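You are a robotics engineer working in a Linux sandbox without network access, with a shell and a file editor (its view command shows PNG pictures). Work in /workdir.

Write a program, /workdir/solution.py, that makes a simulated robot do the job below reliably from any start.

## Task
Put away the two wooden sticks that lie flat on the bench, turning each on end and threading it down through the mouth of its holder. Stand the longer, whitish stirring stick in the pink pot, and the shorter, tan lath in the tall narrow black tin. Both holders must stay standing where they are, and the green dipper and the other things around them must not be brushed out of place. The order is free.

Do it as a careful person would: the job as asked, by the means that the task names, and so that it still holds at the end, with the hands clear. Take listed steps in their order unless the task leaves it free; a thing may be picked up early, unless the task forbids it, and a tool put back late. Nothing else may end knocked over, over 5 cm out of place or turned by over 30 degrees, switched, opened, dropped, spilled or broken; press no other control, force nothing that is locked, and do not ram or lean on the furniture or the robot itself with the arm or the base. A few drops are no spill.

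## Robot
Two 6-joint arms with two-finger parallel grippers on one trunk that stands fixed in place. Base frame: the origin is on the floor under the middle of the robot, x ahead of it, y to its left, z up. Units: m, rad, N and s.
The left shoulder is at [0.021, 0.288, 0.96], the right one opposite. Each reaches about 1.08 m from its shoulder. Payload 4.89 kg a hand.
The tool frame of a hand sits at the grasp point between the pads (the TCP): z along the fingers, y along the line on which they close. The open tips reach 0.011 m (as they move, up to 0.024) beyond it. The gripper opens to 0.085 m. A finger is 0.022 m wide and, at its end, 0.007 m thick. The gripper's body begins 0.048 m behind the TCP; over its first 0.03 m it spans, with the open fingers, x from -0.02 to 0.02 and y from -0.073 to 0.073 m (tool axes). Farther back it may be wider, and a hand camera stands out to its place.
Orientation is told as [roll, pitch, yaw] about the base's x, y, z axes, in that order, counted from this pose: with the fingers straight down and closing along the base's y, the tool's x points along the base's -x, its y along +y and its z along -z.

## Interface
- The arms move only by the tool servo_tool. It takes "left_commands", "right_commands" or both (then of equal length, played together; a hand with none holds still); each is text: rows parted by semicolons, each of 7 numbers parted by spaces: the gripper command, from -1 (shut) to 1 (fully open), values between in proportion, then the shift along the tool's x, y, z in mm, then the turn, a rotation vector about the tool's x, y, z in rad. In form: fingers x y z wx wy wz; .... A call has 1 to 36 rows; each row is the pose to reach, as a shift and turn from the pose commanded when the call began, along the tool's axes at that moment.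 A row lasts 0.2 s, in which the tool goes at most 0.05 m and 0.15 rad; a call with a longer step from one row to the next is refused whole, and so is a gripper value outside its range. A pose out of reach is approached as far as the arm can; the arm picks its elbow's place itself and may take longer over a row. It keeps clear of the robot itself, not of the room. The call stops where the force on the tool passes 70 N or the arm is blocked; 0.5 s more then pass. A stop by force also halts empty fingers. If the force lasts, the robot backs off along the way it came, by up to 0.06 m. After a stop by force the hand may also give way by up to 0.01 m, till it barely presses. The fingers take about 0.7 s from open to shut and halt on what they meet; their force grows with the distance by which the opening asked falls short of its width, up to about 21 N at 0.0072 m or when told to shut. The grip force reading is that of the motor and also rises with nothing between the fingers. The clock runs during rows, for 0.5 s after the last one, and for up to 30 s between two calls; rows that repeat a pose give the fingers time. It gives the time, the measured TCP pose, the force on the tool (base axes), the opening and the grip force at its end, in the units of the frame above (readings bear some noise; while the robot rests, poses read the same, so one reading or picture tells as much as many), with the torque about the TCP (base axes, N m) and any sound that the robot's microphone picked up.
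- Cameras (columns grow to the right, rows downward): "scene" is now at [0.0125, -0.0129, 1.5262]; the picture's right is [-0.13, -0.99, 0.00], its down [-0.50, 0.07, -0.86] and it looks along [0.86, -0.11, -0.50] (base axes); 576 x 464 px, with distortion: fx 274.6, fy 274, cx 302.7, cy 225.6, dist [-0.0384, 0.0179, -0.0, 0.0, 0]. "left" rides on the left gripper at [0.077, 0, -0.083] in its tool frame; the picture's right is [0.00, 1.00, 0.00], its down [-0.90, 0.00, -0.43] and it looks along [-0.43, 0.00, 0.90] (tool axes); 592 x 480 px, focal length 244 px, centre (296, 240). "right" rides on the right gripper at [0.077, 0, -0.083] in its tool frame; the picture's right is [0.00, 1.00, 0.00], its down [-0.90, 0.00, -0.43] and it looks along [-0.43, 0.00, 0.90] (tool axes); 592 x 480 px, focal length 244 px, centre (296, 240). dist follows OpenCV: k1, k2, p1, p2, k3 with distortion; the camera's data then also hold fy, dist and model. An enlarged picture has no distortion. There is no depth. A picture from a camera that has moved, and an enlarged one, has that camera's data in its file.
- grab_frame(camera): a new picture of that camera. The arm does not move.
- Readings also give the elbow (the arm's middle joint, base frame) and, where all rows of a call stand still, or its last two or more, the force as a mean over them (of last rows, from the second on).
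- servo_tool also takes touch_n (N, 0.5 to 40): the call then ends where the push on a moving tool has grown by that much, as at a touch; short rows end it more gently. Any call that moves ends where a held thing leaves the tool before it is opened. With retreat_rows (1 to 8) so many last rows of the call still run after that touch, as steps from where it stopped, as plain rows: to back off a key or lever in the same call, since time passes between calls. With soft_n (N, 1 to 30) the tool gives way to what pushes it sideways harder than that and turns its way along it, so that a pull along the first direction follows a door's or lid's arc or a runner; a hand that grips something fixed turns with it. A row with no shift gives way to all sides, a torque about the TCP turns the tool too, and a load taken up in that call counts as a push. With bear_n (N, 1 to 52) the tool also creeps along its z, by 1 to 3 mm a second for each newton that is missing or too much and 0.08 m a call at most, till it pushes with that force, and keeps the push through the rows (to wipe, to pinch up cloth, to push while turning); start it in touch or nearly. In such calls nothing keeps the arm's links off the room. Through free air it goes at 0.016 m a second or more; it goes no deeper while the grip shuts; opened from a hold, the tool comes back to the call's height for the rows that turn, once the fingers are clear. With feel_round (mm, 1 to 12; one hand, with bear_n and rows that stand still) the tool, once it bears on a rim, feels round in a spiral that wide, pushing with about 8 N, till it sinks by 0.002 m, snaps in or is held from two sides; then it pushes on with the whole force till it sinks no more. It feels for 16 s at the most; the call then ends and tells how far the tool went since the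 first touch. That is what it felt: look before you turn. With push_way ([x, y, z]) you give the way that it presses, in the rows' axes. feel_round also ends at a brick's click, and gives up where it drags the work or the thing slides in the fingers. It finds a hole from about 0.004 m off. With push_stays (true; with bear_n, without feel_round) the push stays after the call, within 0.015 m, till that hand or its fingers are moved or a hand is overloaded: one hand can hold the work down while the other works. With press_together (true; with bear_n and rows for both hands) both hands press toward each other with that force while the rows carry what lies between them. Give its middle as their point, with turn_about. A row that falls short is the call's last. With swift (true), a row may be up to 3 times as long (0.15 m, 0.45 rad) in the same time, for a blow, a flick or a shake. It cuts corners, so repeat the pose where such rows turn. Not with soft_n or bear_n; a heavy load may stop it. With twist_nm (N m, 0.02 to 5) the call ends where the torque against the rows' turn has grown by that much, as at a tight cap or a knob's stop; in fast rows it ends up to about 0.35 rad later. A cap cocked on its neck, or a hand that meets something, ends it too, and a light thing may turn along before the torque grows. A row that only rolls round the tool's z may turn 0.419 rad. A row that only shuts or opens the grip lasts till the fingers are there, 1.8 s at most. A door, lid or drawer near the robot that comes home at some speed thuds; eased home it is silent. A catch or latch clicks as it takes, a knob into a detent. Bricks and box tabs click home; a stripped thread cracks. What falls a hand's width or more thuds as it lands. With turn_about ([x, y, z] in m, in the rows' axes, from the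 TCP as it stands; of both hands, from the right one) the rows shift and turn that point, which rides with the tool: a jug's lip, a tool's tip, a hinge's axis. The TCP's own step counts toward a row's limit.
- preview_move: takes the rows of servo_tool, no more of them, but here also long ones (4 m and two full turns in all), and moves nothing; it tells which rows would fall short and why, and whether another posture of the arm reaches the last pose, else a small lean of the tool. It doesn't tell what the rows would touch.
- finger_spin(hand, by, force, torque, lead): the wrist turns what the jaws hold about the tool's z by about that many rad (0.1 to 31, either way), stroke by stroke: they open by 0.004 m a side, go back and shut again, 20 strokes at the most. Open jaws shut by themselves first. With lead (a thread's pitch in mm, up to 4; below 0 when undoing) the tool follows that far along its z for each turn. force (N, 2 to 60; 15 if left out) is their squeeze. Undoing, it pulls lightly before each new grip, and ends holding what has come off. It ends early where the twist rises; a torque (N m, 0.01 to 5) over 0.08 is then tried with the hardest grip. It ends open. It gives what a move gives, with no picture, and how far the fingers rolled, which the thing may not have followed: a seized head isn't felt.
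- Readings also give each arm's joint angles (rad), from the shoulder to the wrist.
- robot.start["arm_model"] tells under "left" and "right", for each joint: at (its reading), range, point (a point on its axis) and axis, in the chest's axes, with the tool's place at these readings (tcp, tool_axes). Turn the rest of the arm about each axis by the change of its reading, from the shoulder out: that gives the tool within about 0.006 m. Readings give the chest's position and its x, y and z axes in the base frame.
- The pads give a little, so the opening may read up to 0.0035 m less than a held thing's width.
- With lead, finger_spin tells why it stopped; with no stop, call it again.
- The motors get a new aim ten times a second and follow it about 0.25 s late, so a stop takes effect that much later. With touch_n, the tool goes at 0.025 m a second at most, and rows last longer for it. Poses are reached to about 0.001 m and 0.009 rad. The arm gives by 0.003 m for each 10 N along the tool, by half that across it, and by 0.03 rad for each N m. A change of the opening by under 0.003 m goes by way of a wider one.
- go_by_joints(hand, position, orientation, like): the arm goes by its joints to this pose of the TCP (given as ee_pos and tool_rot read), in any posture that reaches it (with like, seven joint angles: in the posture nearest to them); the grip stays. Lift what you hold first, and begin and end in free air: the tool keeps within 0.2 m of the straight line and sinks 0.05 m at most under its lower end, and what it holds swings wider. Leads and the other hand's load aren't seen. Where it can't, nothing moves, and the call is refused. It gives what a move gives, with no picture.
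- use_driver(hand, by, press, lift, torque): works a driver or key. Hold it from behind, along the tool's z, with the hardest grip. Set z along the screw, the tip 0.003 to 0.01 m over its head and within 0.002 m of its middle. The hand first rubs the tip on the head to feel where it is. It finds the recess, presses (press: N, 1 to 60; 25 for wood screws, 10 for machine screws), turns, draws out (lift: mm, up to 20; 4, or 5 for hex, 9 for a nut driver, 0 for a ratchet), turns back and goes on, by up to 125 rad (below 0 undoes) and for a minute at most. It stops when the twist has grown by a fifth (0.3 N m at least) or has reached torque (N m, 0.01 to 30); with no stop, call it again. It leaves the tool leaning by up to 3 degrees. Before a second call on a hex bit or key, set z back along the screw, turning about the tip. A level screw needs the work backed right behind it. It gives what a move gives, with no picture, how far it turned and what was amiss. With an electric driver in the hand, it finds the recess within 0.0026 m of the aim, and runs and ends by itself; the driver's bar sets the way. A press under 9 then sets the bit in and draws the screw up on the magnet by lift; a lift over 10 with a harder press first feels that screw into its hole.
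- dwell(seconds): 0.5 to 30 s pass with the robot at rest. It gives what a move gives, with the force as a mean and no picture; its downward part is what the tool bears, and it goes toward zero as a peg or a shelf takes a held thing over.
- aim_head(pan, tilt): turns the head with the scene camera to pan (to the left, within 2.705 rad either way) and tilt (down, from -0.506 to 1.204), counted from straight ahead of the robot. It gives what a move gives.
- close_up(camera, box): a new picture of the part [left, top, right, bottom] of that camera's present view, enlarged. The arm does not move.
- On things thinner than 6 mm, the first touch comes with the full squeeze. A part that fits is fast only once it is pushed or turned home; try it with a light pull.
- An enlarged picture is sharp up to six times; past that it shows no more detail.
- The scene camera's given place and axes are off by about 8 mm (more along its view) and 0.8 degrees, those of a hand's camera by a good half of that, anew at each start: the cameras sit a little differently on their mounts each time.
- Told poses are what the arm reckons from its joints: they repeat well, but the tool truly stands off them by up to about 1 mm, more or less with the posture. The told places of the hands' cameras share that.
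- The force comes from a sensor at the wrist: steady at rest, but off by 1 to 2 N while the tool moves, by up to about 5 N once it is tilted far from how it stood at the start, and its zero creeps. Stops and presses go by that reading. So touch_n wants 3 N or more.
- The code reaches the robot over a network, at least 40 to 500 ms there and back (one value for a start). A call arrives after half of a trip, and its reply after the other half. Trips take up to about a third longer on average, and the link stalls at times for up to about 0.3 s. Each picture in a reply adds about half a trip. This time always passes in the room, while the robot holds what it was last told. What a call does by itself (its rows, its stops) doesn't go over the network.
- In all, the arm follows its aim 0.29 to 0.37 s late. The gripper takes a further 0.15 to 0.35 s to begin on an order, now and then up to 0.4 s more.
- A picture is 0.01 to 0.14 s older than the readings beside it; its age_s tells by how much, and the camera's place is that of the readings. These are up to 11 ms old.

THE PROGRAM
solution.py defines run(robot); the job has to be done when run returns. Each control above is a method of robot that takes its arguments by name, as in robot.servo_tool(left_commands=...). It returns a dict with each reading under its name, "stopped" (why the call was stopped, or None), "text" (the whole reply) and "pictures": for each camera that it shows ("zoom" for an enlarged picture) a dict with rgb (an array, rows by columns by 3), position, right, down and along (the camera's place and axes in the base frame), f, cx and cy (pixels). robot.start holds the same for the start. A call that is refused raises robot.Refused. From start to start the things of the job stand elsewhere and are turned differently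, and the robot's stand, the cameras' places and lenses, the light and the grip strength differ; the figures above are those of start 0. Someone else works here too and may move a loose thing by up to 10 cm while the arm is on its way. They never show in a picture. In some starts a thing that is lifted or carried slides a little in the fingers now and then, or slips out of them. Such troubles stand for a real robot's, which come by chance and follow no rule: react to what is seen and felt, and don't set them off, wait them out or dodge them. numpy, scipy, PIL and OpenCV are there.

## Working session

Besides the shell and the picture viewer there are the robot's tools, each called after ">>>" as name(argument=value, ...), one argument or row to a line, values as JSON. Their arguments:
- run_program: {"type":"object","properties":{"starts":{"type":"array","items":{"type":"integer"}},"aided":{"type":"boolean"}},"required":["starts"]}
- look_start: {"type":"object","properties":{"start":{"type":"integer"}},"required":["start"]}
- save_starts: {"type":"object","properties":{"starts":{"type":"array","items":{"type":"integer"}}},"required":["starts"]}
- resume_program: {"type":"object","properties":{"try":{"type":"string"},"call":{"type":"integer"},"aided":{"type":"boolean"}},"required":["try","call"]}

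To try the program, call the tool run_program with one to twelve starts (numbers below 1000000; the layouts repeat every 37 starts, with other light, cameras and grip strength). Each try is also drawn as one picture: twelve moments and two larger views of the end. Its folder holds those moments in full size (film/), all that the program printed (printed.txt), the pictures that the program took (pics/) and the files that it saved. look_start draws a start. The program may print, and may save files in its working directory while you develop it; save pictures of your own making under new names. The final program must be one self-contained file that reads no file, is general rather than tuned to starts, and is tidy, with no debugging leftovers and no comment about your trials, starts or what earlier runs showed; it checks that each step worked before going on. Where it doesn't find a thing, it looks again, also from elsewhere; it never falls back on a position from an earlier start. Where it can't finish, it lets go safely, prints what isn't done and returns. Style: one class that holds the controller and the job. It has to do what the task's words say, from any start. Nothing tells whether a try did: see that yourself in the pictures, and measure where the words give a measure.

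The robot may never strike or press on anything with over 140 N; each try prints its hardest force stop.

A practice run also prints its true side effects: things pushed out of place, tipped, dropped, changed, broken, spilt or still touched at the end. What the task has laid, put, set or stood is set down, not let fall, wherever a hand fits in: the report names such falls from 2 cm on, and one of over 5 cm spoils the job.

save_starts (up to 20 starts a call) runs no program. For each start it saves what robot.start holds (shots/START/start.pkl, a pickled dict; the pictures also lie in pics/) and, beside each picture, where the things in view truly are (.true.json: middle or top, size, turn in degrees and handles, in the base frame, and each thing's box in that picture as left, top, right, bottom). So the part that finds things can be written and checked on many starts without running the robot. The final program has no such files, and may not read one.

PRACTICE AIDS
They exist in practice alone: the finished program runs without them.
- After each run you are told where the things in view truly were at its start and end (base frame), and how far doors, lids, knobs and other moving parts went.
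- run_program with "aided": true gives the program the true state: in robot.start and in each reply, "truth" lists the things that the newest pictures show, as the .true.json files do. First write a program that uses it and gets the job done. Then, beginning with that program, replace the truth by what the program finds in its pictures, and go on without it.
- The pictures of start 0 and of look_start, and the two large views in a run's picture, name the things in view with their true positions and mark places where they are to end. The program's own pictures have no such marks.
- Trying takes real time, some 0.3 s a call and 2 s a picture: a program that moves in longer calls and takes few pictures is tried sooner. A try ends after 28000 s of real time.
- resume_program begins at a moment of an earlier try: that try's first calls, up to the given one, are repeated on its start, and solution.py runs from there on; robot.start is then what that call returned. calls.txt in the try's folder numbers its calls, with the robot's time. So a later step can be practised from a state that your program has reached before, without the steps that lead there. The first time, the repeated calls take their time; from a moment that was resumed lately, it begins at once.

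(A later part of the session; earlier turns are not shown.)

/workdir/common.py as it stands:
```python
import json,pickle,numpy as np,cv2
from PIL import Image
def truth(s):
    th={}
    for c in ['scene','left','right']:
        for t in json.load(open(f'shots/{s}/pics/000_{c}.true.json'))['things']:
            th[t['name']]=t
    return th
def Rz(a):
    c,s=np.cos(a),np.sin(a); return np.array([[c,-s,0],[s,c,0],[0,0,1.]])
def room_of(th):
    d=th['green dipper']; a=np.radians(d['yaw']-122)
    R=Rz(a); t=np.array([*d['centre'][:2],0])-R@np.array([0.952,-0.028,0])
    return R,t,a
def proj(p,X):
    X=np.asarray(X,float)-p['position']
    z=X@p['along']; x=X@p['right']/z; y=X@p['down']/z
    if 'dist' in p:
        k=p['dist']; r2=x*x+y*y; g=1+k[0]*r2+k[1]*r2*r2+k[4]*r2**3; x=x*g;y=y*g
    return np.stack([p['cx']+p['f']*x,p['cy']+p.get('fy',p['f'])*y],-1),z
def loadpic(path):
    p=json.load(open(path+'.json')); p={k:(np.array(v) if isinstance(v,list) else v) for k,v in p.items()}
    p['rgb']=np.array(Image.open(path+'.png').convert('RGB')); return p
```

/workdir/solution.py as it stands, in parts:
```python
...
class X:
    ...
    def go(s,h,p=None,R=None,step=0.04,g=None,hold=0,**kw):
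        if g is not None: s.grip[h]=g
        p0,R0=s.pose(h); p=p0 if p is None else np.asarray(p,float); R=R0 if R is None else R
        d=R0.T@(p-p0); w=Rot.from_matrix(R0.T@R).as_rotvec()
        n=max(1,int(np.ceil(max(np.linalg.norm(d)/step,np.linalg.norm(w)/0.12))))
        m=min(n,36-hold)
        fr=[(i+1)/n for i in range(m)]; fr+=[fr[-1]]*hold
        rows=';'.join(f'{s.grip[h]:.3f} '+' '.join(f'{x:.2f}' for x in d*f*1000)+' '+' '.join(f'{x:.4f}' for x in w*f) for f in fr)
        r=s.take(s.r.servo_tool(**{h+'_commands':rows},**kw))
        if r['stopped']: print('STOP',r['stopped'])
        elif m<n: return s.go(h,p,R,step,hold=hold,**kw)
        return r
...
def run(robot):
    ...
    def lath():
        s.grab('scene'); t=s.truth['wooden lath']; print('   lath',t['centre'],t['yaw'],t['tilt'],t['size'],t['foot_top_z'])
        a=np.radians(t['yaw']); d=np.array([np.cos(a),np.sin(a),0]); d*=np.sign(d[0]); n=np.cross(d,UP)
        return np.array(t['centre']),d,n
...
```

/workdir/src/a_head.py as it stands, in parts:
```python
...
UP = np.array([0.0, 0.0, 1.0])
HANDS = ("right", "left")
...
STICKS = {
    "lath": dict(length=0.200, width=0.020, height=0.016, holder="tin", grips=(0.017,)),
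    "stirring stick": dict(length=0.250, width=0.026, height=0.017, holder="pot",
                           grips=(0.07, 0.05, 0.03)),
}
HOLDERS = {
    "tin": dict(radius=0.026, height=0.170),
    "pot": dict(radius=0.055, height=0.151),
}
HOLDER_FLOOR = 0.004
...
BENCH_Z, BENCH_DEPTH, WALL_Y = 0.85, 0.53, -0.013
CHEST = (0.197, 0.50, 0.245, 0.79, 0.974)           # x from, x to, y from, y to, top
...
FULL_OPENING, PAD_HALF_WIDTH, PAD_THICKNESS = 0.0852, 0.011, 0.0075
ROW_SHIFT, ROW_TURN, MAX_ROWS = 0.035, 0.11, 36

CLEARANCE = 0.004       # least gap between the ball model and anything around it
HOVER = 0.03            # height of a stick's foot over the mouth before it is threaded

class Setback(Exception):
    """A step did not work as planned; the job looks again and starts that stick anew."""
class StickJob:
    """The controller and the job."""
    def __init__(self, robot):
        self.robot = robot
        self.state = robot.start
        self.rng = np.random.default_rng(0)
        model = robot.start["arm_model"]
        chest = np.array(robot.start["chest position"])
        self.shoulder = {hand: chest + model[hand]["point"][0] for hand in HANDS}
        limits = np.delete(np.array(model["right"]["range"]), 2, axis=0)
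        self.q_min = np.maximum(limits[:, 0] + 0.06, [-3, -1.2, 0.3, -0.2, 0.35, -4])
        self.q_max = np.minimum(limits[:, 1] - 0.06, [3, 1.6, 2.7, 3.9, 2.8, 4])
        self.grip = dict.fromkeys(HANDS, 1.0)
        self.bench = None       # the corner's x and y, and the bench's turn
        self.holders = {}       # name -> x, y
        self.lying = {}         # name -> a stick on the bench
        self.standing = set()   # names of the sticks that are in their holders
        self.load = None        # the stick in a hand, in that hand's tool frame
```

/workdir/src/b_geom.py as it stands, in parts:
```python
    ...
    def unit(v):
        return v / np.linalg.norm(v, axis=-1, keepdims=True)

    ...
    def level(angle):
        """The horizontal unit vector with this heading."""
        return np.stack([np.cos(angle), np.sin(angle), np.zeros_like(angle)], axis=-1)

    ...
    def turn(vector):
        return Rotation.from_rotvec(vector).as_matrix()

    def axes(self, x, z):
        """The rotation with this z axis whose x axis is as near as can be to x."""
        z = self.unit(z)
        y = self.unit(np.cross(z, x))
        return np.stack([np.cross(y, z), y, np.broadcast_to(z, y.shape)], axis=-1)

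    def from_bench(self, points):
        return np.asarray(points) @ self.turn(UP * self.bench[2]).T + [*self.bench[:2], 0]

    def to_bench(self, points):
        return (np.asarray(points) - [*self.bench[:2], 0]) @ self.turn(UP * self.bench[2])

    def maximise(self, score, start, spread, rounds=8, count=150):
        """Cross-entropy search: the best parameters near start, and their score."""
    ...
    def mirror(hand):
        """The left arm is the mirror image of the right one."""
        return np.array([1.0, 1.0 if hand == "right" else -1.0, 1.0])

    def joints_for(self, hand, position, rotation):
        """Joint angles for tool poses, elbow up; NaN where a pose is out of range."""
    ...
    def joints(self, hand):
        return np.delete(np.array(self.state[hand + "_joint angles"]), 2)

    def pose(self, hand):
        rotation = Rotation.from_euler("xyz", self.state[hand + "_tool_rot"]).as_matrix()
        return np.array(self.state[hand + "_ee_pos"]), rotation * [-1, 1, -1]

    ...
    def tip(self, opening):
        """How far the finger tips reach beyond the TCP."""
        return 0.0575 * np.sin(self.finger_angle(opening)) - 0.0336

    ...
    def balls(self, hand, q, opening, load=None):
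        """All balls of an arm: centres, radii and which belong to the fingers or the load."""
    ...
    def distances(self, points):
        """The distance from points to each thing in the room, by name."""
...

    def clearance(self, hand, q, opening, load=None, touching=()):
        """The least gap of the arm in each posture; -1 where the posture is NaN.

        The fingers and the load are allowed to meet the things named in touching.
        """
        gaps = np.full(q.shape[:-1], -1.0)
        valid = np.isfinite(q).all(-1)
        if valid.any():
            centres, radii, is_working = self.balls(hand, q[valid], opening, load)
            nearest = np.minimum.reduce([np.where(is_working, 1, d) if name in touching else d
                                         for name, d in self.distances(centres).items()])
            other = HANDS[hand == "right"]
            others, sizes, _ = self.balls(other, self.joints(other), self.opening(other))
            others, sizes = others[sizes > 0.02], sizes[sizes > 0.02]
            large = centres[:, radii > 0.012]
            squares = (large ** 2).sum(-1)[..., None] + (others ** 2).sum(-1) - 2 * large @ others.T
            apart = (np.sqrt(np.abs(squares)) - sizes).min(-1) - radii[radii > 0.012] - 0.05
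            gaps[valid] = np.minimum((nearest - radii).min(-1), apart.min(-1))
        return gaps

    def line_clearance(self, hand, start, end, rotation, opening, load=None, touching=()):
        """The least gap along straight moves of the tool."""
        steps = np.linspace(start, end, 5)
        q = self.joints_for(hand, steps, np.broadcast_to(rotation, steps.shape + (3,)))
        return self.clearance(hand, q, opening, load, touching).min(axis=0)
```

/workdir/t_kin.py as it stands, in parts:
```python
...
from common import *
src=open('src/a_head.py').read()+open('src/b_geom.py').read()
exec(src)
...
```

```bash
cd /workdir/src; cat > c_plan.py <<'E'
    # ------------------------------------------------------------------ planning

    def sight(self, hand, q, eye, targets):
        """How widely the lines of sight from eye to the targets pass an arm."""
        centres, radii, is_working = self.balls(hand, np.nan_to_num(q), 0.02)
        centres, radii = centres[..., ~is_working, None, :] - eye, radii[~is_working, None]
        rays = np.asarray(targets) - eye
        along = np.clip((centres * rays).sum(-1) / (rays ** 2).sum(-1), 0, 1)
        return (np.linalg.norm(centres - along[..., None] * rays, axis=-1) - radii).min((-1, -2))

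    def plan_viewpoint(self, hand, target, eye):
        """Joint angles with the hand's camera near eye, aimed at target, out of the head's view."""
        eyes = eye + self.rng.normal(size=(800, 3)) * [0.12, 0.12, 0.06]
        ray = self.unit(target - eyes)
        under = self.unit(np.cross(ray, np.cross(ray, UP)))
        rotation = self.axes(under, ray + 0.17 * under)
        q = self.joints_for(hand, eyes - rotation @ CAMERA_PLACE, rotation)
        gap = self.clearance(hand, q, FULL_OPENING)
        work = self.from_bench([(x, y, z) for x, z in ((0.03, BENCH_Z), (0.12, BENCH_Z + 0.2))
                                for y in (0.05, 0.3, 0.55, 0.8)])
        value = (4 * np.minimum(gap, 0.04) - np.linalg.norm(eyes - eye, axis=1)
                 + 3 * np.minimum(self.sight(hand, q, self.head, work), 0.02))
        best = np.argmax(np.where(gap > CLEARANCE, value, -np.inf))
        return q[best] if gap[best] > CLEARANCE else None

    def plan_route(self, hand, goal, load=None):
        """A clear curve through the joint angles from the present posture to goal."""
        start, opening = self.joints(hand), self.opening(hand)
        ends = self.clearance(hand, np.array([start, goal]), opening, load).min()
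        needed = min(CLEARANCE, ends - 0.001)

        def curve(inner, count):
            t = np.linspace(0, 1, count)[:, None]
            inner = np.clip(inner.reshape(-1, 2, 1, 6), self.q_min, self.q_max)
            return ((1 - t) ** 3 * start + 3 * t * (1 - t) ** 2 * inner[:, 0]
                    + 3 * t * t * (1 - t) * inner[:, 1] + t ** 3 * goal)

        def score(inner):
            q = curve(inner, 26)
            gap = self.clearance(hand, q, opening, load)
            cost = (0.3 * np.linalg.norm(np.diff(q, axis=1), axis=2).sum(1)
                    + 150 * (np.maximum(0.04 - gap, 0) ** 2).sum(1)
                    + 100 * np.maximum(needed + 0.001 - gap, 0).sum(1))
            if load is not None:
                links = self.links(hand, q)
                middle = links.position + links.rotation @ (load.top + load.axis * load.length / 2)
                x, y, z = np.moveaxis(self.to_bench(middle), -1, 0)
                off_bench = (np.maximum(0.1 - x, 0)
                             + np.clip(np.minimum(x - 0.14, y - CHEST[2] + 0.05), 0, None))
                cost += (10 * off_bench + 3 * (z - BENCH_Z)).mean(1)
            return -cost

        inner = np.linspace(start, goal, 4)[1:3].ravel()
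        straight = curve(inner, 120)[0]
        if load is None and self.clearance(hand, straight, opening).min() > min(0.03, ends - 0.001):
            return straight
        for width in (1.0, 1.5, 2.0):
            spread = width * np.tile([0.2, 0.25, 0.3, 0.4, 0.25, 0.5], 2)
            path = curve(self.maximise(score, inner, spread, rounds=10, count=120)[0], 120)[0]
            if self.clearance(hand, path, opening, load).min() >= needed:
                return path
        return None

    def plan_threading(self, hand, load):
        """The best side from which to lower the load into its holder, or None."""
        holder = STICKS[load.name]["holder"]
        floor = np.array([*self.holders[holder], BENCH_Z + HOLDER_FLOOR])
        mouth = floor + UP * (HOLDERS[holder]["height"] - HOLDER_FLOOR)
        across = self.level(np.radians(np.arange(-180, 180, 10.0)))
        in_tool = self.axes(np.array([0.0, 1.0, 0.0]), load.axis)
        rotation = self.axes(across, -UP) @ in_tool.T
        foot = rotation @ (load.top + load.axis * load.length)
        low, high = floor - foot, mouth + UP * HOVER - foot
        away = low - 0.07 * rotation[..., 2]
        loose = load.width + RELEASE
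        gap = np.minimum(
            self.line_clearance(hand, high, low, rotation, load.width, load, (holder, "bench")),
            self.line_clearance(hand, low, away, rotation, loose, None, (holder,)))
        q = self.joints_for(hand, high, rotation)
        other = HANDS[hand == "right"]
        position, frame = self.pose(other)
        seen = [self.sight(hand, q, eye, [mouth, mouth + 0.1 * UP])
                for eye in (self.head, position + frame @ CAMERA_PLACE)]
        value = (np.minimum(gap, 0.025) + 0.5 * np.minimum(seen, 0.04).sum(0)
                 - 0.01 * (q[:, 4] - np.pi / 2) ** 2)
        best = np.argmax(np.where(gap > CLEARANCE, value, -np.inf))
        if gap[best] <= CLEARANCE:
            return None
        return SimpleNamespace(q=q[best], gap=gap[best])

    def held(self, stick, grip, pitch, depth):
        """The stick as it lies in the tool frame once it is grasped."""
        axis = np.array([np.cos(pitch), 0.0, np.sin(pitch)])
        top = np.array([0.0, 0.0, self.tip(stick.width) - depth]) - grip * axis
        return SimpleNamespace(name=stick.name, length=stick.length, width=stick.width,
                               height=stick.height, top=top, axis=axis)

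    def plan_grasp(self, stick, holds, near=None):
        """The best grasp near one end of a lying stick, or None.

        holds lists the (hand, grip, pitch) with which the stick can be threaded. The hand's
        camera is on the side of the free end. With near, a grasp like that one is preferred.
        """
        opening, best = stick.width + 0.02, None
        for hand in HANDS:
            ways = [(*hold[1:], end, roll, yaw) for hold in holds if hold[0] == hand
                    for end in (1, -1) for yaw in (0, -0.12, 0.12)
                    for roll in np.linspace(-0.21, 0.21, 7)]
            if not ways:
                continue
            grip, pitch, end, roll, yaw = np.array(ways).T
            free = stick.axis * end[:, None]
            rotation = (self.turn(UP * yaw[:, None]) @ self.turn(free * roll[:, None])
                        @ self.axes(free, free * np.tan(pitch)[:, None] - UP))
            rise = np.abs(rotation[:, 2])
            depth = (stick.height / 2 - 0.002 - PAD_HALF_WIDTH * rise[:, 0]
                     - (opening / 2 + PAD_THICKNESS) * rise[:, 1]) / rise[:, 2]
            z = rotation[..., 2]
            position = (stick.centre - free * (stick.length / 2 - grip[:, None])
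                        - z * (self.tip(stick.width) - depth[:, None]))
            before = np.where(depth[:, None] > -0.002, position - APPROACH * z, np.nan)
            touching = ("bench", stick.name)
            gap = np.minimum(*[self.line_clearance(hand, start, position, rotation, opening, None,
                                                   touching, 3)
                               for start in (before, position + LIFT * UP)])
            q = self.joints_for(hand, before, rotation)
            value = (np.minimum(gap, 0.02) - 0.3 * roll ** 2 - 0.03 * np.abs(yaw) - 0.012 * pitch
                     + 0.08 * grip - 0.004 * np.abs(q[:, 5]) / np.pi)
            if near is not None:
                value -= 0.02 * np.abs(q - near.q).max(1) + (hand != near.hand)
            i = np.argmax(np.where(gap > CLEARANCE, value, -np.inf))
            if gap[i] > CLEARANCE and (best is None or value[i] > best.value):
                best = SimpleNamespace(hand=hand, q=q[i], position=position[i], opening=opening,
                                       rotation=rotation[i], value=value[i], gap=gap[i],
                                       load=self.held(stick, grip[i], pitch[i], depth[i]),
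                                       way=ways[i])
        return best

    def workable_holds(self, stick):
        """The (hand, grip, pitch) with which the stick could be threaded into its holder."""
        return [(hand, grip, pitch)
                for hand, grip, pitch in itertools.product(HANDS, STICKS[stick.name]["grips"],
                                                           (0.0, 0.26, 0.52))
                if self.plan_threading(hand, self.held(stick, grip, pitch, 0.003)) is not None]

    def dragged(self, stick, along, pull):
        """Where a stick comes to lie if it is pulled sideways at a point along it."""
        spread = stick.length ** 2 / 12
        share = spread / (spread + along ** 2)
        axis = self.unit(stick.axis + pull * share * along / spread)
        return SimpleNamespace(**{**vars(stick), "centre": stick.centre + pull * share,
                                  "axis": axis})

    def slides_freely(self, stick, along, pull):
        """Whether the dragged stick stays on the bench and away from the other things."""
        stages = [self.dragged(stick, along, pull * f) for f in np.linspace(0, 1, 5)]
        points = np.array([s.centre + s.axis * np.linspace(-0.5, 0.5, 11)[:, None] * s.length
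                           for s in stages])
        found = self.distances(points)
        loose = np.minimum.reduce([d for name, d in found.items()
                                   if name not in ("bench", "furniture", stick.name)]).min(1)
        x = self.to_bench(points[-1])[:, 0]
        return (loose[1:].min() > min(0.035, loose[0]) and found["furniture"][-1].min() > 0
                and x.min() > -0.02 and x.mean() > 0.035)

    def plan_hook(self, hand, stick, along, pull, near=None):
        """How the shut fingers reach behind the stick, or onto it, and pull; or None."""
        back = -self.unit(pull)
        ways = np.array(list(itertools.product((0.016, 0.009, 0.002, -0.006), (1, -1),
                                               (0.1, 0.3, 0.5, 0.62, 0.74), (0, -0.4, 0.4))))
        beyond, facing, lean, pitch = ways.T[..., None]
        rotation = self.axes(stick.axis * facing,
                             back * np.tan(lean) + stick.axis * np.tan(pitch) - UP)
        lower_side = -np.sign(rotation[:, 2, 1:2]) * rotation[..., 1]
        edge = stick.centre + stick.axis * along + back * (stick.width / 2 + beyond)
        edge[:, 2] = BENCH_Z + 0.004 + PAD_HALF_WIDTH * np.abs(rotation[:, 2, 0])
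        position = edge - self.tip(0) * rotation[..., 2] - PAD_THICKNESS * lower_side
        above = position + 0.025 * UP
        before = above - 0.05 * rotation[..., 2]
        legs = ((before, above), (position, position + pull), (position + pull, above + pull))
        gap = np.minimum.reduce([self.line_clearance(hand, a, b, rotation, 0, None,
                                                     ("bench", stick.name), 3) for a, b in legs])
        q = self.joints_for(hand, before, rotation)
        value = (np.minimum(gap, 0.012) + (0.5 * beyond - 0.005 * lean - 0.01 * np.abs(pitch))[:, 0]
                 - 0.002 * np.abs(q[:, 5]))
        if near is not None:
            value -= 0.02 * np.abs(q - near.q).max(1)
        i = np.argmax(np.where(gap > CLEARANCE, value, -np.inf))
        if gap[i] <= CLEARANCE:
            return None
        return SimpleNamespace(hand=hand, q=q[i], above=above[i], position=position[i],
                               rotation=rotation[i], along=along, pull=pull, value=value[i],
                               gap=gap[i], way=ways[i])

    def plan_drag(self, stick, holds):
        """The best sideways pull that leaves the stick where it can be grasped, or None."""
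        best = None
        for side, along in itertools.product((1, -1), (0, -0.3, 0.3)):
            for distance in (0.025, 0.05, 0.075, 0.1, 0.13, 0.16):
                pull = side * distance * np.cross(UP, stick.axis)
                point = along * stick.length
                if not self.slides_freely(stick, point, pull):
                    break
                grasp = self.plan_grasp(self.dragged(stick, point, pull), holds)
                if grasp is None:
                    continue
                for hand in HANDS:
                    hook = self.plan_hook(hand, stick, point, pull)
                    if hook is not None:
                        hook.value += grasp.value - 0.04 * distance - 0.03 * abs(along)
                        best = hook if best is None or hook.value > best.value else best
        return best

E
python3 - <<'E'
s=open('b_geom.py').read()
s=s.replace('''load=None, touching=()):
        """The least gap along straight moves of the tool."""
        steps = np.linspace(start, end, 5)''','''load=None, touching=(), count=6):
        """The least gap along straight moves of the tool."""
        steps = np.linspace(start, end, count)''')
open('b_geom.py','w').write(s)
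s=open('a_head.py').read()
s=s.replace('''HOVER = 0.03 ''','''APPROACH = 0.07         # a grasp begins this far back along the fingers
LIFT = 0.04             # a grasped stick is first lifted straight up by this much
RELEASE = 0.03          # the fingers open by this much to let go
HOVER = 0.03 ''')
s=s.replace('ROW_SHIFT, ROW_TURN','CAMERA_PLACE = np.array([0.077, 0.0, -0.083])\nROW_SHIFT, ROW_TURN')
s=s.replace('''        self.bench = None ''','''        self.head = robot.start["pictures"]["scene"]["position"]
        self.bench = None ''')
open('a_head.py','w').write(s)
E
cat > ../t_plan.py <<'E'
import pickle,numpy as np,types,time,sys
from common import *
exec(''.join(open('src/'+f).read() for f in ('a_head.py','b_geom.py','c_plan.py')))
NAMES={'lath':'wooden lath','stirring stick':'stirring stick','tin':'tall tin','pot':'pink pot'}
def setq(j,h,q,w=0.0852):
    L=j.links(h,q); j.state=dict(j.state)
    j.state[h+'_joint angles']=list(np.insert(q,2,0)); j.state[h+'_ee_pos']=list(L.position)
    j.state[h+'_tool_rot']=list(Rotation.from_matrix(L.rotation*[-1,1,-1]).as_euler('xyz')); j.state[h+'_gripper_width']=w
def load(s):
    d=pickle.load(open(f'shots/{s}/start.pkl','rb')); th=truth(s); R,t,a=room_of(th)
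    j=StickJob(types.SimpleNamespace(start=d)); c=R@[0.675,-0.577,0]+t; j.bench=np.array([c[0],c[1],a])
    for n in HOLDERS: j.holders[n]=np.array(th[NAMES[n]]['centre'][:2])
    for n,sp in STICKS.items():
        t=th[NAMES[n]]
        j.lying[n]=SimpleNamespace(name=n,length=sp['length'],width=sp['width'],height=sp['height'],centre=np.array([*t['centre'][:2],0.85+sp['height']/2]),axis=j.level(np.radians(t['yaw'])))
    return j
PARK={'right':((0.15,0.3,0.85),(-0.1,0.3,1.33)),'left':((0.1,0.6,0.92),(-0.1,0.95,1.33))}
def sim(j,tag,routes=True):
    parks={}
    for h in HANDS:
        p,R=j.pose(h); q=j.joints(h).copy(); q[1:]=[-0.15,1.15,1.0,1.57,q[0]]; setq(j,h,q)
    for h in HANDS:
        q=j.plan_viewpoint(h,*j.from_bench(PARK[h])); parks[h]=q; setq(j,h,q)
    o=f'{tag} '; ok=True
    for n in STICKS:
        t0=time.time(); st=j.lying[n]; holds=j.workable_holds(st); g=j.plan_grasp(st,holds)
        if g is None:
            k=j.plan_drag(st,holds)
            if k is None: o+=f'| {n[:4]} FAIL holds={len(holds)} {np.round(j.to_bench(st.centre)[:2],3)} {np.degrees(np.arctan2(st.axis[1],st.axis[0])-j.bench[2]):.0f}'; ok=False; continue
            o+=f'| DRAG {k.hand[0]} s={k.along:.2f} D={np.linalg.norm(k.pull):.3f} {k.way} gap{k.gap*1000:.0f}'
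            if routes and j.plan_route(k.hand,k.q) is None: o+=' NOROUTE'; ok=False
            st=j.lying[n]=j.dragged(st,k.along,k.pull); g=j.plan_grasp(st,holds)
        w=g.way
        o+=f'| {n[:4]} {g.hand[0]} s{w[0]*1000:.0f} t{np.degrees(w[1]):.0f} r{np.degrees(w[3]):.0f} y{np.degrees(w[4]):.0f} gap{g.gap*1000:.0f} q6={g.q[5]:.1f}'
        setq(j,g.hand,parks[g.hand],g.opening)
        if routes and j.plan_route(g.hand,g.q) is None: o+=' NOROUTE1'; ok=False
        del j.lying[n]
        setq(j,g.hand,j.joints_for(g.hand,g.position+LIFT*UP,g.rotation),st.width)
        th=j.plan_threading(g.hand,g.load)
        if th is None: o+=' NOTHREAD'; ok=False; continue
        z=j.links(g.hand,th.q).rotation[:,2]
        o+=f' az{np.degrees(np.arctan2(z[1],z[0])-j.bench[2]):.0f} gap{th.gap*1000:.0f}'
        if routes:
            r=j.plan_route(g.hand,th.q,g.load)
            if r is None: o+=' NOROUTE2'; ok=False
            else: o+=f' rgap{j.clearance(g.hand,r,st.width,g.load).min()*1000:.0f}'
        o+=f' {time.time()-t0:.0f}s '
        j.standing.add(n); setq(j,g.hand,parks[g.hand])
    print(o,flush=True); return ok
if __name__=='__main__':
    for s in range(37): sim(load(s),f'{s:2d}')
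E
cd ..; OMP_NUM_THREADS=1 python3 t_plan.py
```

```text
 0 | lath r s17 t0 r12 y0 gap11 q6=-0.4 az-20 gap12 rgap11 1s | stir r s30 t0 r-12 y-7 gap6 q6=1.5 az0 gap28 rgap6 1s 
 1 | DRAG r s=0.06 D=0.050 [ 0.002 -1.     0.62   0.   ] gap11| lath r s17 t0 r-0 y0 gap22 q6=1.8 az70 gap7 rgap23 2s | stir r s70 t0 r-0 y0 gap20 q6=-1.1 az30 gap10 rgap22 1s 
 2 | DRAG r s=0.06 D=0.100 [0.016 1.    0.62  0.   ] gap12| lath r s17 t15 r-0 y0 gap25 q6=-2.9 az30 gap16 rgap7 1s | stir r s70 t0 r-0 y0 gap26 q6=1.3 az-10 gap13 rgap24 1s 
 3 | DRAG r s=0.00 D=0.050 [0.016 1.    0.62  0.   ] gap12| lath r s17 t0 r4 y0 gap11 q6=-0.7 az-20 gap9 rgap11 1s | stir r s70 t0 r-0 y0 gap26 q6=1.2 az0 gap13 rgap24 1s 
 4 | lath r s17 t0 r4 y0 gap23 q6=-1.8 az-20 gap9 rgap19 1s | stir r s70 t0 r-0 y0 gap26 q6=2.5 az10 gap13 rgap21 2s 
 5 | lath r s17 t15 r-0 y0 gap25 q6=-2.8 az30 gap16 rgap8 1s | stir r s70 t0 r-0 y0 gap26 q6=1.4 az10 gap13 rgap24 1s 
 6 | lath r s17 t15 r-0 y0 gap25 q6=-2.9 az30 gap16 rgap6 1s | stir r s70 t0 r-0 y0 gap26 q6=-2.3 az0 gap13 rgap19 1s 
 7 | lath r s17 t15 r-4 y0 gap25 q6=3.0 az30 gap18 rgap24 1s | stir r s70 t0 r-8 y0 gap22 q6=1.6 az10 gap13 rgap24 1s 
 8 | lath r s17 t15 r-8 y0 gap21 q6=3.0 az30 gap20 rgap21 1s | DRAG r s=0.00 D=0.075 [-0.006  1.     0.74   0.   ] gap9 NOROUTE| stir r s70 t0 r-0 y0 gap21 q6=-1.5 az0 gap13 rgap22 5s 
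 9 | DRAG l s=0.00 D=0.075 [ 0.016  1.     0.62  -0.4  ] gap10| lath l s17 t15 r-0 y7 gap19 q6=-1.7 az15 gap16 rgap24 3s | stir l s70 t15 r-0 y0 gap25 q6=2.2 az25 gap24 rgap24 2s 
10 | DRAG r s=-0.06 D=0.160 [ 0.016 -1.     0.62  -0.4  ] gap10| lath r s17 t30 r-4 y0 gap21 q6=3.0 az20 gap28 rgap21 1s | stir r s70 t0 r-0 y0 gap26 q6=2.1 az0 gap13 rgap24 1s 
11 | lath r s17 t0 r-0 y0 gap24 q6=-2.3 az-20 gap7 rgap13 1s | stir r s70 t0 r-0 y0 gap21 q6=-1.3 az10 gap13 rgap21 1s 
12 | lath r s17 t0 r8 y0 gap16 q6=-0.7 az-20 gap11 rgap15 1s | stir r s70 t0 r-0 y0 gap26 q6=-2.1 az0 gap13 rgap12 1s 
13 | DRAG r s=0.00 D=0.075 [ 0.016  1.     0.5   -0.4  ] gap14| lath r s17 t0 r-0 y-7 gap24 q6=-3.0 az-10 gap7 rgap17 2s | stir r s70 t0 r-0 y0 gap26 q6=-1.2 az0 gap11 rgap24 1s 
14 | DRAG r s=0.00 D=0.100 [0.016 1.    0.5   0.   ] gap16| lath r s17 t0 r-0 y0 gap26 q6=2.9 az-20 gap7 rgap24 2s | stir r s70 t0 r4 y0 gap21 q6=-1.6 az-10 gap13 rgap22 1s 
15 | lath r s17 t0 r8 y0 gap15 q6=-1.3 az-10 gap11 rgap15 1s | stir r s70 t0 r-0 y0 gap24 q6=1.8 az20 gap13 rgap24 1s 
16 | lath r s17 t0 r4 y0 gap18 q6=-1.7 az70 gap9 rgap24 1s | stir r s70 t0 r-0 y0 gap26 q6=-1.3 az20 gap13 rgap24 1s 
17 | lath r s17 t0 r-0 y0 gap26 q6=-2.3 az-10 gap7 rgap15 1s | stir r s70 t0 r-0 y0 gap26 q6=-2.1 az10 gap9 rgap16 1s 
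18 | lath r s17 t0 r-4 y0 gap23 q6=-2.5 az-10 gap9 rgap16 1s | stir r s70 t0 r-0 y0 gap26 q6=1.2 az0 gap10 rgap24 1s 
19 | lath r s17 t0 r-12 y-7 gap22 q6=-3.0 az-10 gap12 rgap10 1s | stir r s70 t0 r-0 y0 gap26 q6=-1.7 az20 gap13 rgap24 1s 
20 | DRAG r s=0.06 D=0.160 [0.016 1.    0.62  0.   ] gap12| lath r s17 t15 r-0 y0 gap25 q6=-3.0 az20 gap16 rgap5 1s | stir r s30 t15 r-8 y0 gap20 q6=1.7 az40 gap40 rgap6 3s 
21 | lath r s17 t15 r-0 y-7 gap9 q6=-3.0 az40 gap16 rgap9 2s | stir r s30 t15 r-8 y0 gap17 q6=1.6 az40 gap17 rgap24 1s 
22 | lath r s17 t0 r4 y0 gap13 q6=-1.2 az-20 gap9 rgap12 1s | stir r s30 t0 r8 y0 gap19 q6=-1.6 az30 gap15 rgap20 2s 
23 | lath r s17 t0 r4 y0 gap21 q6=-1.2 az-20 gap9 rgap17 1s | stir r s70 t0 r-0 y0 gap23 q6=2.0 az0 gap13 rgap20 1s 
24 | DRAG r s=0.00 D=0.075 [0.016 1.    0.1   0.4  ] gap19| lath r s17 t15 r8 y0 gap9 q6=-1.4 az30 gap20 rgap8 1s | stir r s70 t0 r-0 y0 gap22 q6=1.7 az0 gap13 rgap24 1s 
25 | lath r s17 t30 r-0 y0 gap19 q6=-2.9 az30 gap26 rgap4 1s | DRAG l s=0.07 D=0.100 [ 0.009 -1.     0.74   0.   ] gap9 NOROUTE| stir r s70 t0 r-0 y0 gap25 q6=2.3 az10 gap13 rgap24 5s 
26 | lath r s17 t0 r-0 y0 gap19 q6=-1.3 az-20 gap7 rgap19 1s | stir r s70 t0 r-0 y0 gap26 q6=1.9 az10 gap13 rgap24 1s 
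27 | lath r s17 t0 r-0 y0 gap26 q6=-1.0 az-20 gap7 rgap24 1s | stir r s70 t0 r-0 y0 gap26 q6=2.6 az0 gap13 rgap5 1s 
28 | DRAG r s=0.00 D=0.075 [ 0.016  1.     0.5   -0.4  ] gap5| lath r s17 t15 r-8 y0 gap20 q6=2.8 az30 gap20 rgap5 1s | stir r s70 t0 r-0 y0 gap26 q6=1.9 az10 gap13 rgap24 1s 
29 | lath r s17 t0 r-12 y0 gap10 q6=2.7 az40 gap12 rgap10 1s | stir r s70 t0 r-0 y0 gap26 q6=-1.4 az60 gap13 rgap24 1s 
30 | lath r s17 t0 r-0 y0 gap26 q6=-1.7 az-30 gap7 rgap11 1s | stir r s30 t15 r-8 y0 gap23 q6=1.3 az40 gap37 rgap12 1s 
31 | lath r s17 t0 r-0 y0 gap25 q6=1.8 az-20 gap7 rgap18 1s | stir r s70 t0 r-0 y0 gap26 q6=-1.4 az20 gap13 rgap24 1s 
32 | lath r s17 t15 r-0 y0 gap23 q6=-2.6 az30 gap16 rgap11 1s | stir r s70 t0 r-0 y0 gap26 q6=1.0 az-10 gap13 rgap24 1s 
33 | DRAG r s=-0.06 D=0.160 [ 0.016 -1.     0.62  -0.4  ] gap10| lath r s17 t0 r-12 y0 gap23 q6=2.9 az-20 gap12 rgap23 2s | stir r s70 t0 r-0 y0 gap26 q6=2.1 az0 gap13 rgap22 1s 
34 | lath r s17 t0 r-0 y0 gap26 q6=-2.9 az-20 gap7 rgap12 1s | stir r s70 t0 r-0 y0 gap26 q6=-1.4 az10 gap9 rgap24 1s 
35 | lath r s17 t15 r-8 y0 gap16 q6=2.8 az30 gap20 rgap16 1s | DRAG r s=0.07 D=0.130 [-0.006  1.     0.74   0.   ] gap12| stir r s70 t0 r-0 y0 gap22 q6=2.4 az-10 gap13 rgap9 3s 
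36 | DRAG r s=0.00 D=0.075 [0.016 1.    0.3   0.   ] gap12| lath r s17 t0 r-0 y0 gap26 q6=-1.5 az-10 gap7 rgap23 2s | stir r s70 t0 r-0 y0 gap20 q6=-1.1 az0 gap13 rgap18 1s 
```

```bash
cd /workdir/src; cat > d_move.py <<'E'
    # ------------------------------------------------------------------ motion

    def servo(self, hand, shifts, turns, **options):
        rows = "; ".join(" ".join(f"{v:.4f}" for v in (self.grip[hand], *shift * 1000, *turn))
                         for shift, turn in zip(shifts, turns))
        try:
            self.state = self.robot.servo_tool(**{hand + "_commands": rows}, **options)
        except self.robot.Refused as refusal:
            raise Setback(f"a move was refused: {refusal}") from refusal
        return self.state["stopped"]

    def follow(self, hand, positions, rotations, **options):
        """Lead the tool through the poses, one a row. Returns why it stopped, or None."""
        while len(positions):
            position, rotation = self.pose(hand)
            turns = Rotation.from_matrix(rotation.T @ rotations[:MAX_ROWS]).as_rotvec()
            count = int(np.cumprod(np.linalg.norm(turns, axis=1) < 2.3).sum())
            stopped = self.servo(hand, (positions[:count] - position) @ rotation, turns[:count],
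                                 **options)
            if stopped:
                return stopped
            positions, rotations = positions[count:], rotations[count:]
        return None

    def slide(self, hand, target, rotation=None, step=0.015, **options):
        """Move the tool in a straight line. Returns why it stopped, or None."""
        position, start = self.pose(hand)
        turn = np.zeros(3)
        if rotation is not None:
            turn = Rotation.from_matrix(rotation @ start.T).as_rotvec()
        rows = int(max(np.linalg.norm(target - position) / step, np.linalg.norm(turn) / 0.06)) + 1
        share = np.arange(1, rows + 1)[:, None] / rows
        return self.follow(hand, position + share * (target - position),
                           self.turn(share * turn) @ start, **options)

    def sweep(self, hand, path):
        """Follow a path of joint angles, easing in and out."""
        links = self.links(hand, path)
        turns = Rotation.from_matrix(links.rotation[1:] @ np.swapaxes(links.rotation[:-1], 1, 2))
        effort = np.maximum(np.linalg.norm(np.diff(links.position, axis=0), axis=1) / ROW_SHIFT,
                            turns.magnitude() / ROW_TURN)
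        done = np.r_[0, np.cumsum(effort + 1e-9)]
        t = np.linspace(0, 1, int(1.5 * done[-1]) + 3)[1:]
        wanted = done[-1] * t * t * (3 - 2 * t)
        links = self.links(hand, np.column_stack([np.interp(wanted, done, q) for q in path.T]))
        stopped = self.follow(hand, links.position, links.rotation)
        if stopped:
            raise Setback(f"the {hand} arm was {stopped}")
        if np.abs(self.joints(hand) - path[-1]).max() > 0.1:
            raise Setback(f"the {hand} arm did not get where it was sent")

    def travel(self, hand, goal):
        """Go to the joint angles by a clear route."""
        if np.abs(self.joints(hand) - goal).max() > 0.015:
            path = self.plan_route(hand, goal)
            if path is None:
                raise Setback(f"no clear route for the {hand} arm")
            self.sweep(hand, path)

    def fingers(self, hand, opening):
        self.grip[hand] = min(2 * opening / FULL_OPENING - 1, 1.0)
        self.servo(hand, np.zeros((1, 3)), np.zeros((1, 3)))

    def raise_hand(self, hand):
        """Lift a hand and draw it in along its arm's own plane, before the room is known."""
        position, rotation = self.pose(hand)
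        out = self.level(self.joints(hand)[0]) * self.mirror(hand)
        reach = (position - self.shoulder[hand]) @ out
        self.slide(hand, position + 0.08 * UP, step=0.03)
        self.slide(hand, position + (0.42 - reach) * out + (1.38 - position[2]) * UP, step=0.03)

    def park(self, hand):
        """Take a hand to where its camera overlooks the bench."""
        if hand not in self.parks:
            goal = self.plan_viewpoint(hand, *self.from_bench(VIEWPOINTS[hand]))
            if goal is None:
                raise Setback(f"no place from which the {hand} hand can look")
            self.parks[hand] = goal
        self.travel(hand, self.parks[hand])

E
python3 - <<'E'
s=open('a_head.py').read()
s=s.replace('''CLEARANCE = 0.004''','''# What each hand's camera looks at, and from where, while it is out of work (bench frame).
VIEWPOINTS = {"right": ((0.15, 0.30, 0.85), (-0.10, 0.30, 1.33)),
              "left": ((0.10, 0.60, 0.92), (-0.10, 0.95, 1.33))}

CLEARANCE = 0.004''')
s=s.replace('''        self.holders = {} ''','''        self.parks = {}         # hand -> joint angles from which it overlooks the bench
        self.holders = {} ''')
open('a_head.py','w').write(s)
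s=open('c_plan.py').read()
s=s.replace('''    def plan_route(self, hand, goal, load=None):
        """A clear curve through the joint angles from the present posture to goal."""
        start, opening = self.joints(hand), self.opening(hand)
''','''    def plan_route(self, hand, goal):
        """A clear curve through the joint angles from the present posture to goal."""
        start, opening = self.joints(hand), self.opening(hand)
        load = self.load if self.load is not None and self.load.hand == hand else None
''')
s=s.replace("def held(self, stick,","def held(self, hand, stick,").replace("self.held(stick,","self.held(hand, stick,")
s=s.replace('''SimpleNamespace(name=stick.name, length=stick.length, width=stick.width,
                               height=stick.height, top=top, axis=axis)''','''SimpleNamespace(hand=hand, name=stick.name, length=stick.length, width=stick.width,
                               height=stick.height, top=top, axis=axis)''')
s=s.replace('''    def plan_threading(self, hand, load):
        """The best side from which to lower the load into its holder, or None."""
        holder = STICKS[load.name]["holder"]''','''    def plan_threading(self, load):
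        """The best side from which to lower the load into its holder, or None."""
        hand, holder = load.hand, STICKS[load.name]["holder"]''')
s=s.replace("self.plan_threading(hand, self.held","self.plan_threading(self.held")
s=s.replace('''                if not self.slides_freely(stick, point, pull):''','''                if distance * abs(along) > 0.023 or not self.slides_freely(stick, point, pull):''')
open('c_plan.py','w').write(s)
s=open('../t_plan.py').read()
s=s.replace("j.plan_threading(g.hand,g.load)","j.plan_threading(g.load)").replace("r=j.plan_route(g.hand,th.q,g.load)","j.load=g.load; r=j.plan_route(g.hand,th.q); j.load=None")
s=s.replace("            if routes and j.plan_route(k.hand","            setq(j,k.hand,parks[k.hand],0)\n            if routes and j.plan_route(k.hand")
open('../t_plan.py','w').write(s)
E
cat > z_aided.py <<'E'
    # ---------------- truth-aided stand-in, for practice only
    TN={'lath':'wooden lath','stirring stick':'stirring stick','tin':'tall tin','pot':'pink pot'}
    def note(self,r):
        for t in r.get('truth',[]):
            if 'centre' in t: self.truth[t['name']]=t
    def shot(self,cam,points,tag,margin=0.02):
        if cam=='scene': p=self.headpic; pos=p['position']; A=np.stack([p['right'],p['down'],p['along']],1)
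        else:
            p=self.robot.start['pictures'][cam]; tp,R=self.pose(cam); pos=tp+R@CAMERA_PLACE; A=R@np.array([[0,-0.903,-0.43],[1,0,0],[0,-0.43,0.903]])
        H,W=p['rgb'].shape[:2]
        if points is None: r=self.robot.grab_frame(camera=cam); pic=r['pictures'][cam]
        else:
            X=(np.array(points)-pos)@A; z=np.maximum(X[:,2],0.03); uv=X[:,:2]/z[:,None]*p['f']+[p['cx'],p['cy']]; m=(margin*p['f']/z)[:,None]
            lo=np.clip((uv-m).min(0),0,[W-60,H-60]); hi=np.clip((uv+m).max(0),lo+60,[W,H])
            r=self.robot.close_up(camera=cam,box=[int(v) for v in (*lo,*hi)]); pic=r['pictures']['zoom']
        self.note(r)
        self.log.append(dict(tag=tag,cam=cam,pic={**pic,'rgb':cv2.imencode('.png',pic['rgb'])[1]},truth=dict(self.truth),state={k:v for k,v in self.state.items() if k not in('pictures','text','truth')},load=self.load and vars(self.load).copy(),standing=set(self.standing)))
        return pic
    def true_stick(self,n):
        t=self.truth[self.TN[n]]; sp=STICKS[n]
        if abs(t['centre'][2]-0.859)>0.008 or (t['tilt']>5 and abs(t['tilt']-90)>5): print('ODD',t); return None
        w,h=(sp['width'],sp['height']) if t['foot_top_z'][1]-0.85<sp['height']+0.002 else (sp['height'],sp['width'])
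        return SimpleNamespace(name=n,length=sp['length'],width=w,height=h,centre=np.array([*t['centre'][:2],0.85+h/2]),axis=self.level(np.radians(t['yaw'])))
    def survey(self):
        for h in HANDS: self.park(h)
        B=self.from_bench
        self.shot('scene',B([(x,y,z) for x in (0,0.5) for y in (0,0.85) for z in (0.85,1.0)]),'survey')
        self.shot('right',B([(x,y,0.85) for x in (0,0.5) for y in (0,0.75)]),'survey')
        self.shot('left',B([(x,y,z) for x in (0,0.2) for y in (0.2,0.85) for z in (0.85,1.02)]),'survey')
        for n in HOLDERS: self.holders[n]=np.array(self.truth[self.TN[n]]['centre'][:2])
        self.lying={n:self.true_stick(n) for n in STICKS if n not in self.standing}
        self.lying={n:s for n,s in self.lying.items() if s}
    def close(self,hand,st,tag):
        self.shot(hand,None,tag+':'+st.name); new=self.true_stick(st.name)
        if new is None or np.linalg.norm(new.centre-st.centre)>0.004: raise Setback(f'moved at {tag} {self.state["time_s"]} {st.centre} {new and new.centre}')
    def report(self,tag):
        self.note(self.state); t=self.truth[self.TN[self.load.name]]; p,R=self.pose(self.load.hand); L=self.load
        print(tag,self.state['time_s'],'w',self.opening(L.hand),'centre err (tool)',np.round(R.T@(t['centre']-p)-L.top-L.axis*L.length/2,4),'tilt',t['tilt'],'yaw',t['yaw'],'z',t['foot_top_z'],self.state['stopped'])
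    def put_away(self,n):
        st=self.lying[n]; holds=self.workable_holds(st); g=self.plan_grasp(st,holds)
        if g is None:
            k=self.plan_drag(st,holds)
            if k is None: raise Setback('no way')
            print('drag',k.hand,k.along,k.pull,k.way); h=k.hand
            self.fingers(h,0); self.travel(h,k.q); self.close(h,st,'prehook')
            self.slide(h,k.above,k.rotation); s=self.slide(h,k.position,k.rotation,step=0.004,touch_n=4)
            p=self.pose(h)[0]-(0.0015*UP if s else 0); print(' down',s,p-k.position)
            print(' pull',self.slide(h,p+k.pull,k.rotation,step=0.006,touch_n=15)); self.slide(h,k.above+k.pull+0.01*UP)
            self.shot(h,None,'posthook:'+n); e=self.dragged(st,k.along,k.pull); new=self.true_stick(n); print(' expected',e.centre,e.axis,'got',new and (new.centre,new.axis))
            return
        h=g.hand; print('grasp',n,h,np.round(g.way,3),round(g.gap,3))
        self.fingers(h,g.opening); self.travel(h,g.q); self.close(h,st,'pre')
        s=self.slide(h,g.position,g.rotation,step=0.005,touch_n=4); print(' down',s,self.pose(h)[0]-g.position)
        self.close(h,st,'at')
        self.fingers(h,0); self.load=g.load; del self.lying[n]; self.report('shut')
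        self.slide(h,g.position+LIFT*UP,step=0.008); self.report('lift'); self.shot(h,None,'held:'+n)
        if self.opening(h)<0.01: raise Setback('empty')
        hn=STICKS[n]['holder']
        for it in range(3):
            th=self.plan_threading(self.load)
            try: self.travel(h,th.q)
            finally: self.report('hover'); self.shot(h,None,'held:'+n)
            mouth=np.array([*self.holders[hn],0.85+HOLDERS[hn]['height']])
            for c in ('scene',HANDS[h=='right']): self.shot(c,[mouth-0.12*UP,mouth+0.2*UP],'hover:'+n,0.07)
            new=np.array(self.truth[self.TN[hn]]['centre'][:2]); moved=np.linalg.norm(new-self.holders[hn]); self.holders[hn]=new
            if moved<0.003: break
            print('holder moved',moved,self.state['time_s'])
        if self.opening(h)<0.01: raise Setback('empty')
        p,R=self.pose(h); t=self.truth[self.TN[n]]; L=self.load
        if np.linalg.norm(R.T@(t['centre']-p)-L.top-L.axis*L.length/2)>0.012: print('LARGE SLIP')
        off=np.r_[self.holders[hn]-t['centre'][:2],0]; R=self.links(h,th.q).rotation
        self.slide(h,p+off,R); p=p+off
        s=self.slide(h,p-(HOVER+0.02)*UP,R,step=0.005,touch_n=4); self.report('in')
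        for c in ('scene',HANDS[h=='right']): self.shot(c,[mouth-0.12*UP,mouth+0.2*UP],'in:'+n,0.07)
        low=p-(HOVER+HOLDERS[hn]['height']-HOLDER_FLOOR)*UP
        s=self.slide(h,low+0.015*UP,R,step=0.005,touch_n=4); self.report('low')
        s=self.slide(h,low-0.01*UP,R,step=0.002,touch_n=4); self.report('floor'); print(' floor at',self.pose(h)[0]-low)
        self.fingers(h,L.width+RELEASE); self.report('open'); self.load=None
        self.slide(h,self.pose(h)[0]-0.07*R[:,2]); self.standing.add(n)
    def run(self):
        import pickle
        self.truth={}; self.log=[]; self.note(self.robot.start)
        try:
            for h in HANDS: self.raise_hand(h)
            self.shot2=None; self.headpic=self.robot.start['pictures']['scene']
            self.shot('scene',None,'wide')
            for h in HANDS: self.shot(h,[self.pose(h)[0]+self.pose(h)[1]@[x,y,z] for x in (-0.011,0.011) for y in (-0.05,0.05) for z in (-0.027,0.011)],'fingers',0.01)
            d=self.truth['green dipper']; a=np.radians(d['yaw']-122); c=np.array(d['centre'])+self.turn(UP*a)@[0.675-0.952,-0.577+0.028,0]; self.bench=np.array([c[0],c[1],a])
            v=self.from_bench([0.15,0.45,0.92])-self.head
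            self.state=self.robot.aim_head(pan=float(np.arctan2(v[1],v[0])),tilt=float(np.arctan2(-v[2],np.hypot(*v[:2]))))
            self.headpic=self.shot('scene',None,'aimed'); self.head=self.headpic['position']
            for att in range(7):
                try:
                    self.survey()
                    todo=[n for n in STICKS if n in self.lying]
                    if not todo: break
                    self.put_away(todo[0])
                except Setback as e:
                    print('SETBACK',e)
                    for h in HANDS:
                        p,R=self.pose(h)
                        if p[2]<0.93: self.fingers(h,0.05); self.slide(h,p-0.06*R[:,2])
                    self.load=None
            for n in STICKS: print('END',self.truth[self.TN[n]])
        finally:
            pickle.dump(dict(log=self.log,start={k:v for k,v in self.robot.start.items() if k!='pictures'},cams={c:{**p,'rgb':p['rgb'].shape} for c,p in self.robot.start['pictures'].items()},bench=self.bench),open('log.pkl','wb'))


def run(robot):
    StickJob(robot).run()
E
cat a_head.py b_geom.py c_plan.py d_move.py z_aided.py > ../solution.py; cd ..; OMP_NUM_THREADS=1 python3 t_plan.py | grep "DRAG\|NO\|FAIL"
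```

```text
 1 | DRAG r s=0.06 D=0.050 [ 0.002 -1.     0.62   0.   ] gap11| lath r s17 t0 r-0 y0 gap22 q6=1.8 az70 gap7 rgap23 1s | stir r s70 t0 r-0 y0 gap20 q6=-1.1 az30 gap10 rgap22 1s 
 2 | DRAG r s=0.06 D=0.075 [0.016 1.    0.62  0.   ] gap12| lath r s17 t15 r-4 y-7 gap23 q6=-3.0 az30 gap18 rgap4 1s | stir r s70 t0 r-0 y0 gap26 q6=1.3 az-10 gap13 rgap24 1s 
 3 | DRAG r s=0.00 D=0.050 [0.016 1.    0.62  0.   ] gap12| lath r s17 t0 r4 y0 gap11 q6=-0.7 az-20 gap9 rgap11 1s | stir r s70 t0 r-0 y0 gap26 q6=1.2 az0 gap13 rgap24 1s 
 8 | lath r s17 t15 r-8 y0 gap21 q6=3.0 az30 gap20 rgap21 1s | DRAG r s=0.00 D=0.075 [-0.006  1.     0.74   0.   ] gap9| stir r s70 t0 r-0 y0 gap21 q6=-1.5 az0 gap13 rgap22 3s 
 9 | DRAG l s=0.00 D=0.075 [ 0.016  1.     0.62  -0.4  ] gap10| lath l s17 t15 r-0 y7 gap19 q6=-1.7 az15 gap16 rgap24 3s | stir l s70 t15 r-0 y0 gap25 q6=2.2 az25 gap24 rgap24 2s 
10 | lath FAIL holds=5 [0.282 0.077] 47| stir r s70 t0 r-0 y0 gap26 q6=2.1 az0 gap13 rgap24 1s 
13 | DRAG r s=0.00 D=0.075 [ 0.016  1.     0.5   -0.4  ] gap14| lath r s17 t0 r-0 y-7 gap24 q6=-3.0 az-10 gap7 rgap17 1s | stir r s70 t0 r-0 y0 gap26 q6=-1.2 az0 gap11 rgap24 1s 
14 | DRAG r s=0.00 D=0.100 [0.016 1.    0.5   0.   ] gap16| lath r s17 t0 r-0 y0 gap26 q6=2.9 az-20 gap7 rgap24 2s | stir r s70 t0 r4 y0 gap21 q6=-1.6 az-10 gap13 rgap22 1s 
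20 | DRAG r s=0.06 D=0.075 [0.016 1.    0.62  0.   ] gap12| lath r s17 t15 r-8 y0 gap20 q6=2.8 az20 gap20 rgap20 1s | stir r s30 t15 r-8 y0 gap20 q6=1.7 az40 gap40 rgap6 3s 
24 | DRAG r s=0.00 D=0.075 [0.016 1.    0.1   0.4  ] gap19| lath r s17 t15 r8 y0 gap9 q6=-1.4 az30 gap20 rgap8 1s | stir r s70 t0 r-0 y0 gap22 q6=1.7 az0 gap13 rgap24 1s 
25 | lath r s17 t30 r-0 y0 gap19 q6=-2.9 az30 gap26 rgap4 1s | DRAG l s=0.07 D=0.075 [ 0.009 -1.     0.74   0.   ] gap9| stir r s70 t0 r-4 y0 gap23 q6=2.2 az10 gap13 rgap24 2s 
28 | DRAG r s=0.00 D=0.075 [ 0.016  1.     0.5   -0.4  ] gap5| lath r s17 t15 r-8 y0 gap20 q6=2.8 az30 gap20 rgap5 1s | stir r s70 t0 r-0 y0 gap26 q6=1.9 az10 gap13 rgap24 1s 
33 | lath FAIL holds=5 [0.261 0.104] 61| stir r s70 t0 r-0 y0 gap26 q6=2.1 az0 gap13 rgap22 1s 
35 | lath r s17 t15 r-8 y0 gap16 q6=2.8 az30 gap20 rgap16 1s | DRAG r s=0.07 D=0.075 [-0.006  1.     0.74   0.   ] gap12| stir r s30 t0 r-0 y0 gap20 q6=2.1 az0 gap23 rgap6 2s 
36 | DRAG r s=0.00 D=0.075 [0.016 1.    0.3   0.   ] gap12| lath r s17 t0 r-0 y0 gap26 q6=-1.5 az-10 gap7 rgap23 1s | stir r s70 t0 r-0 y0 gap20 q6=-1.1 az0 gap13 rgap18 1s 
```

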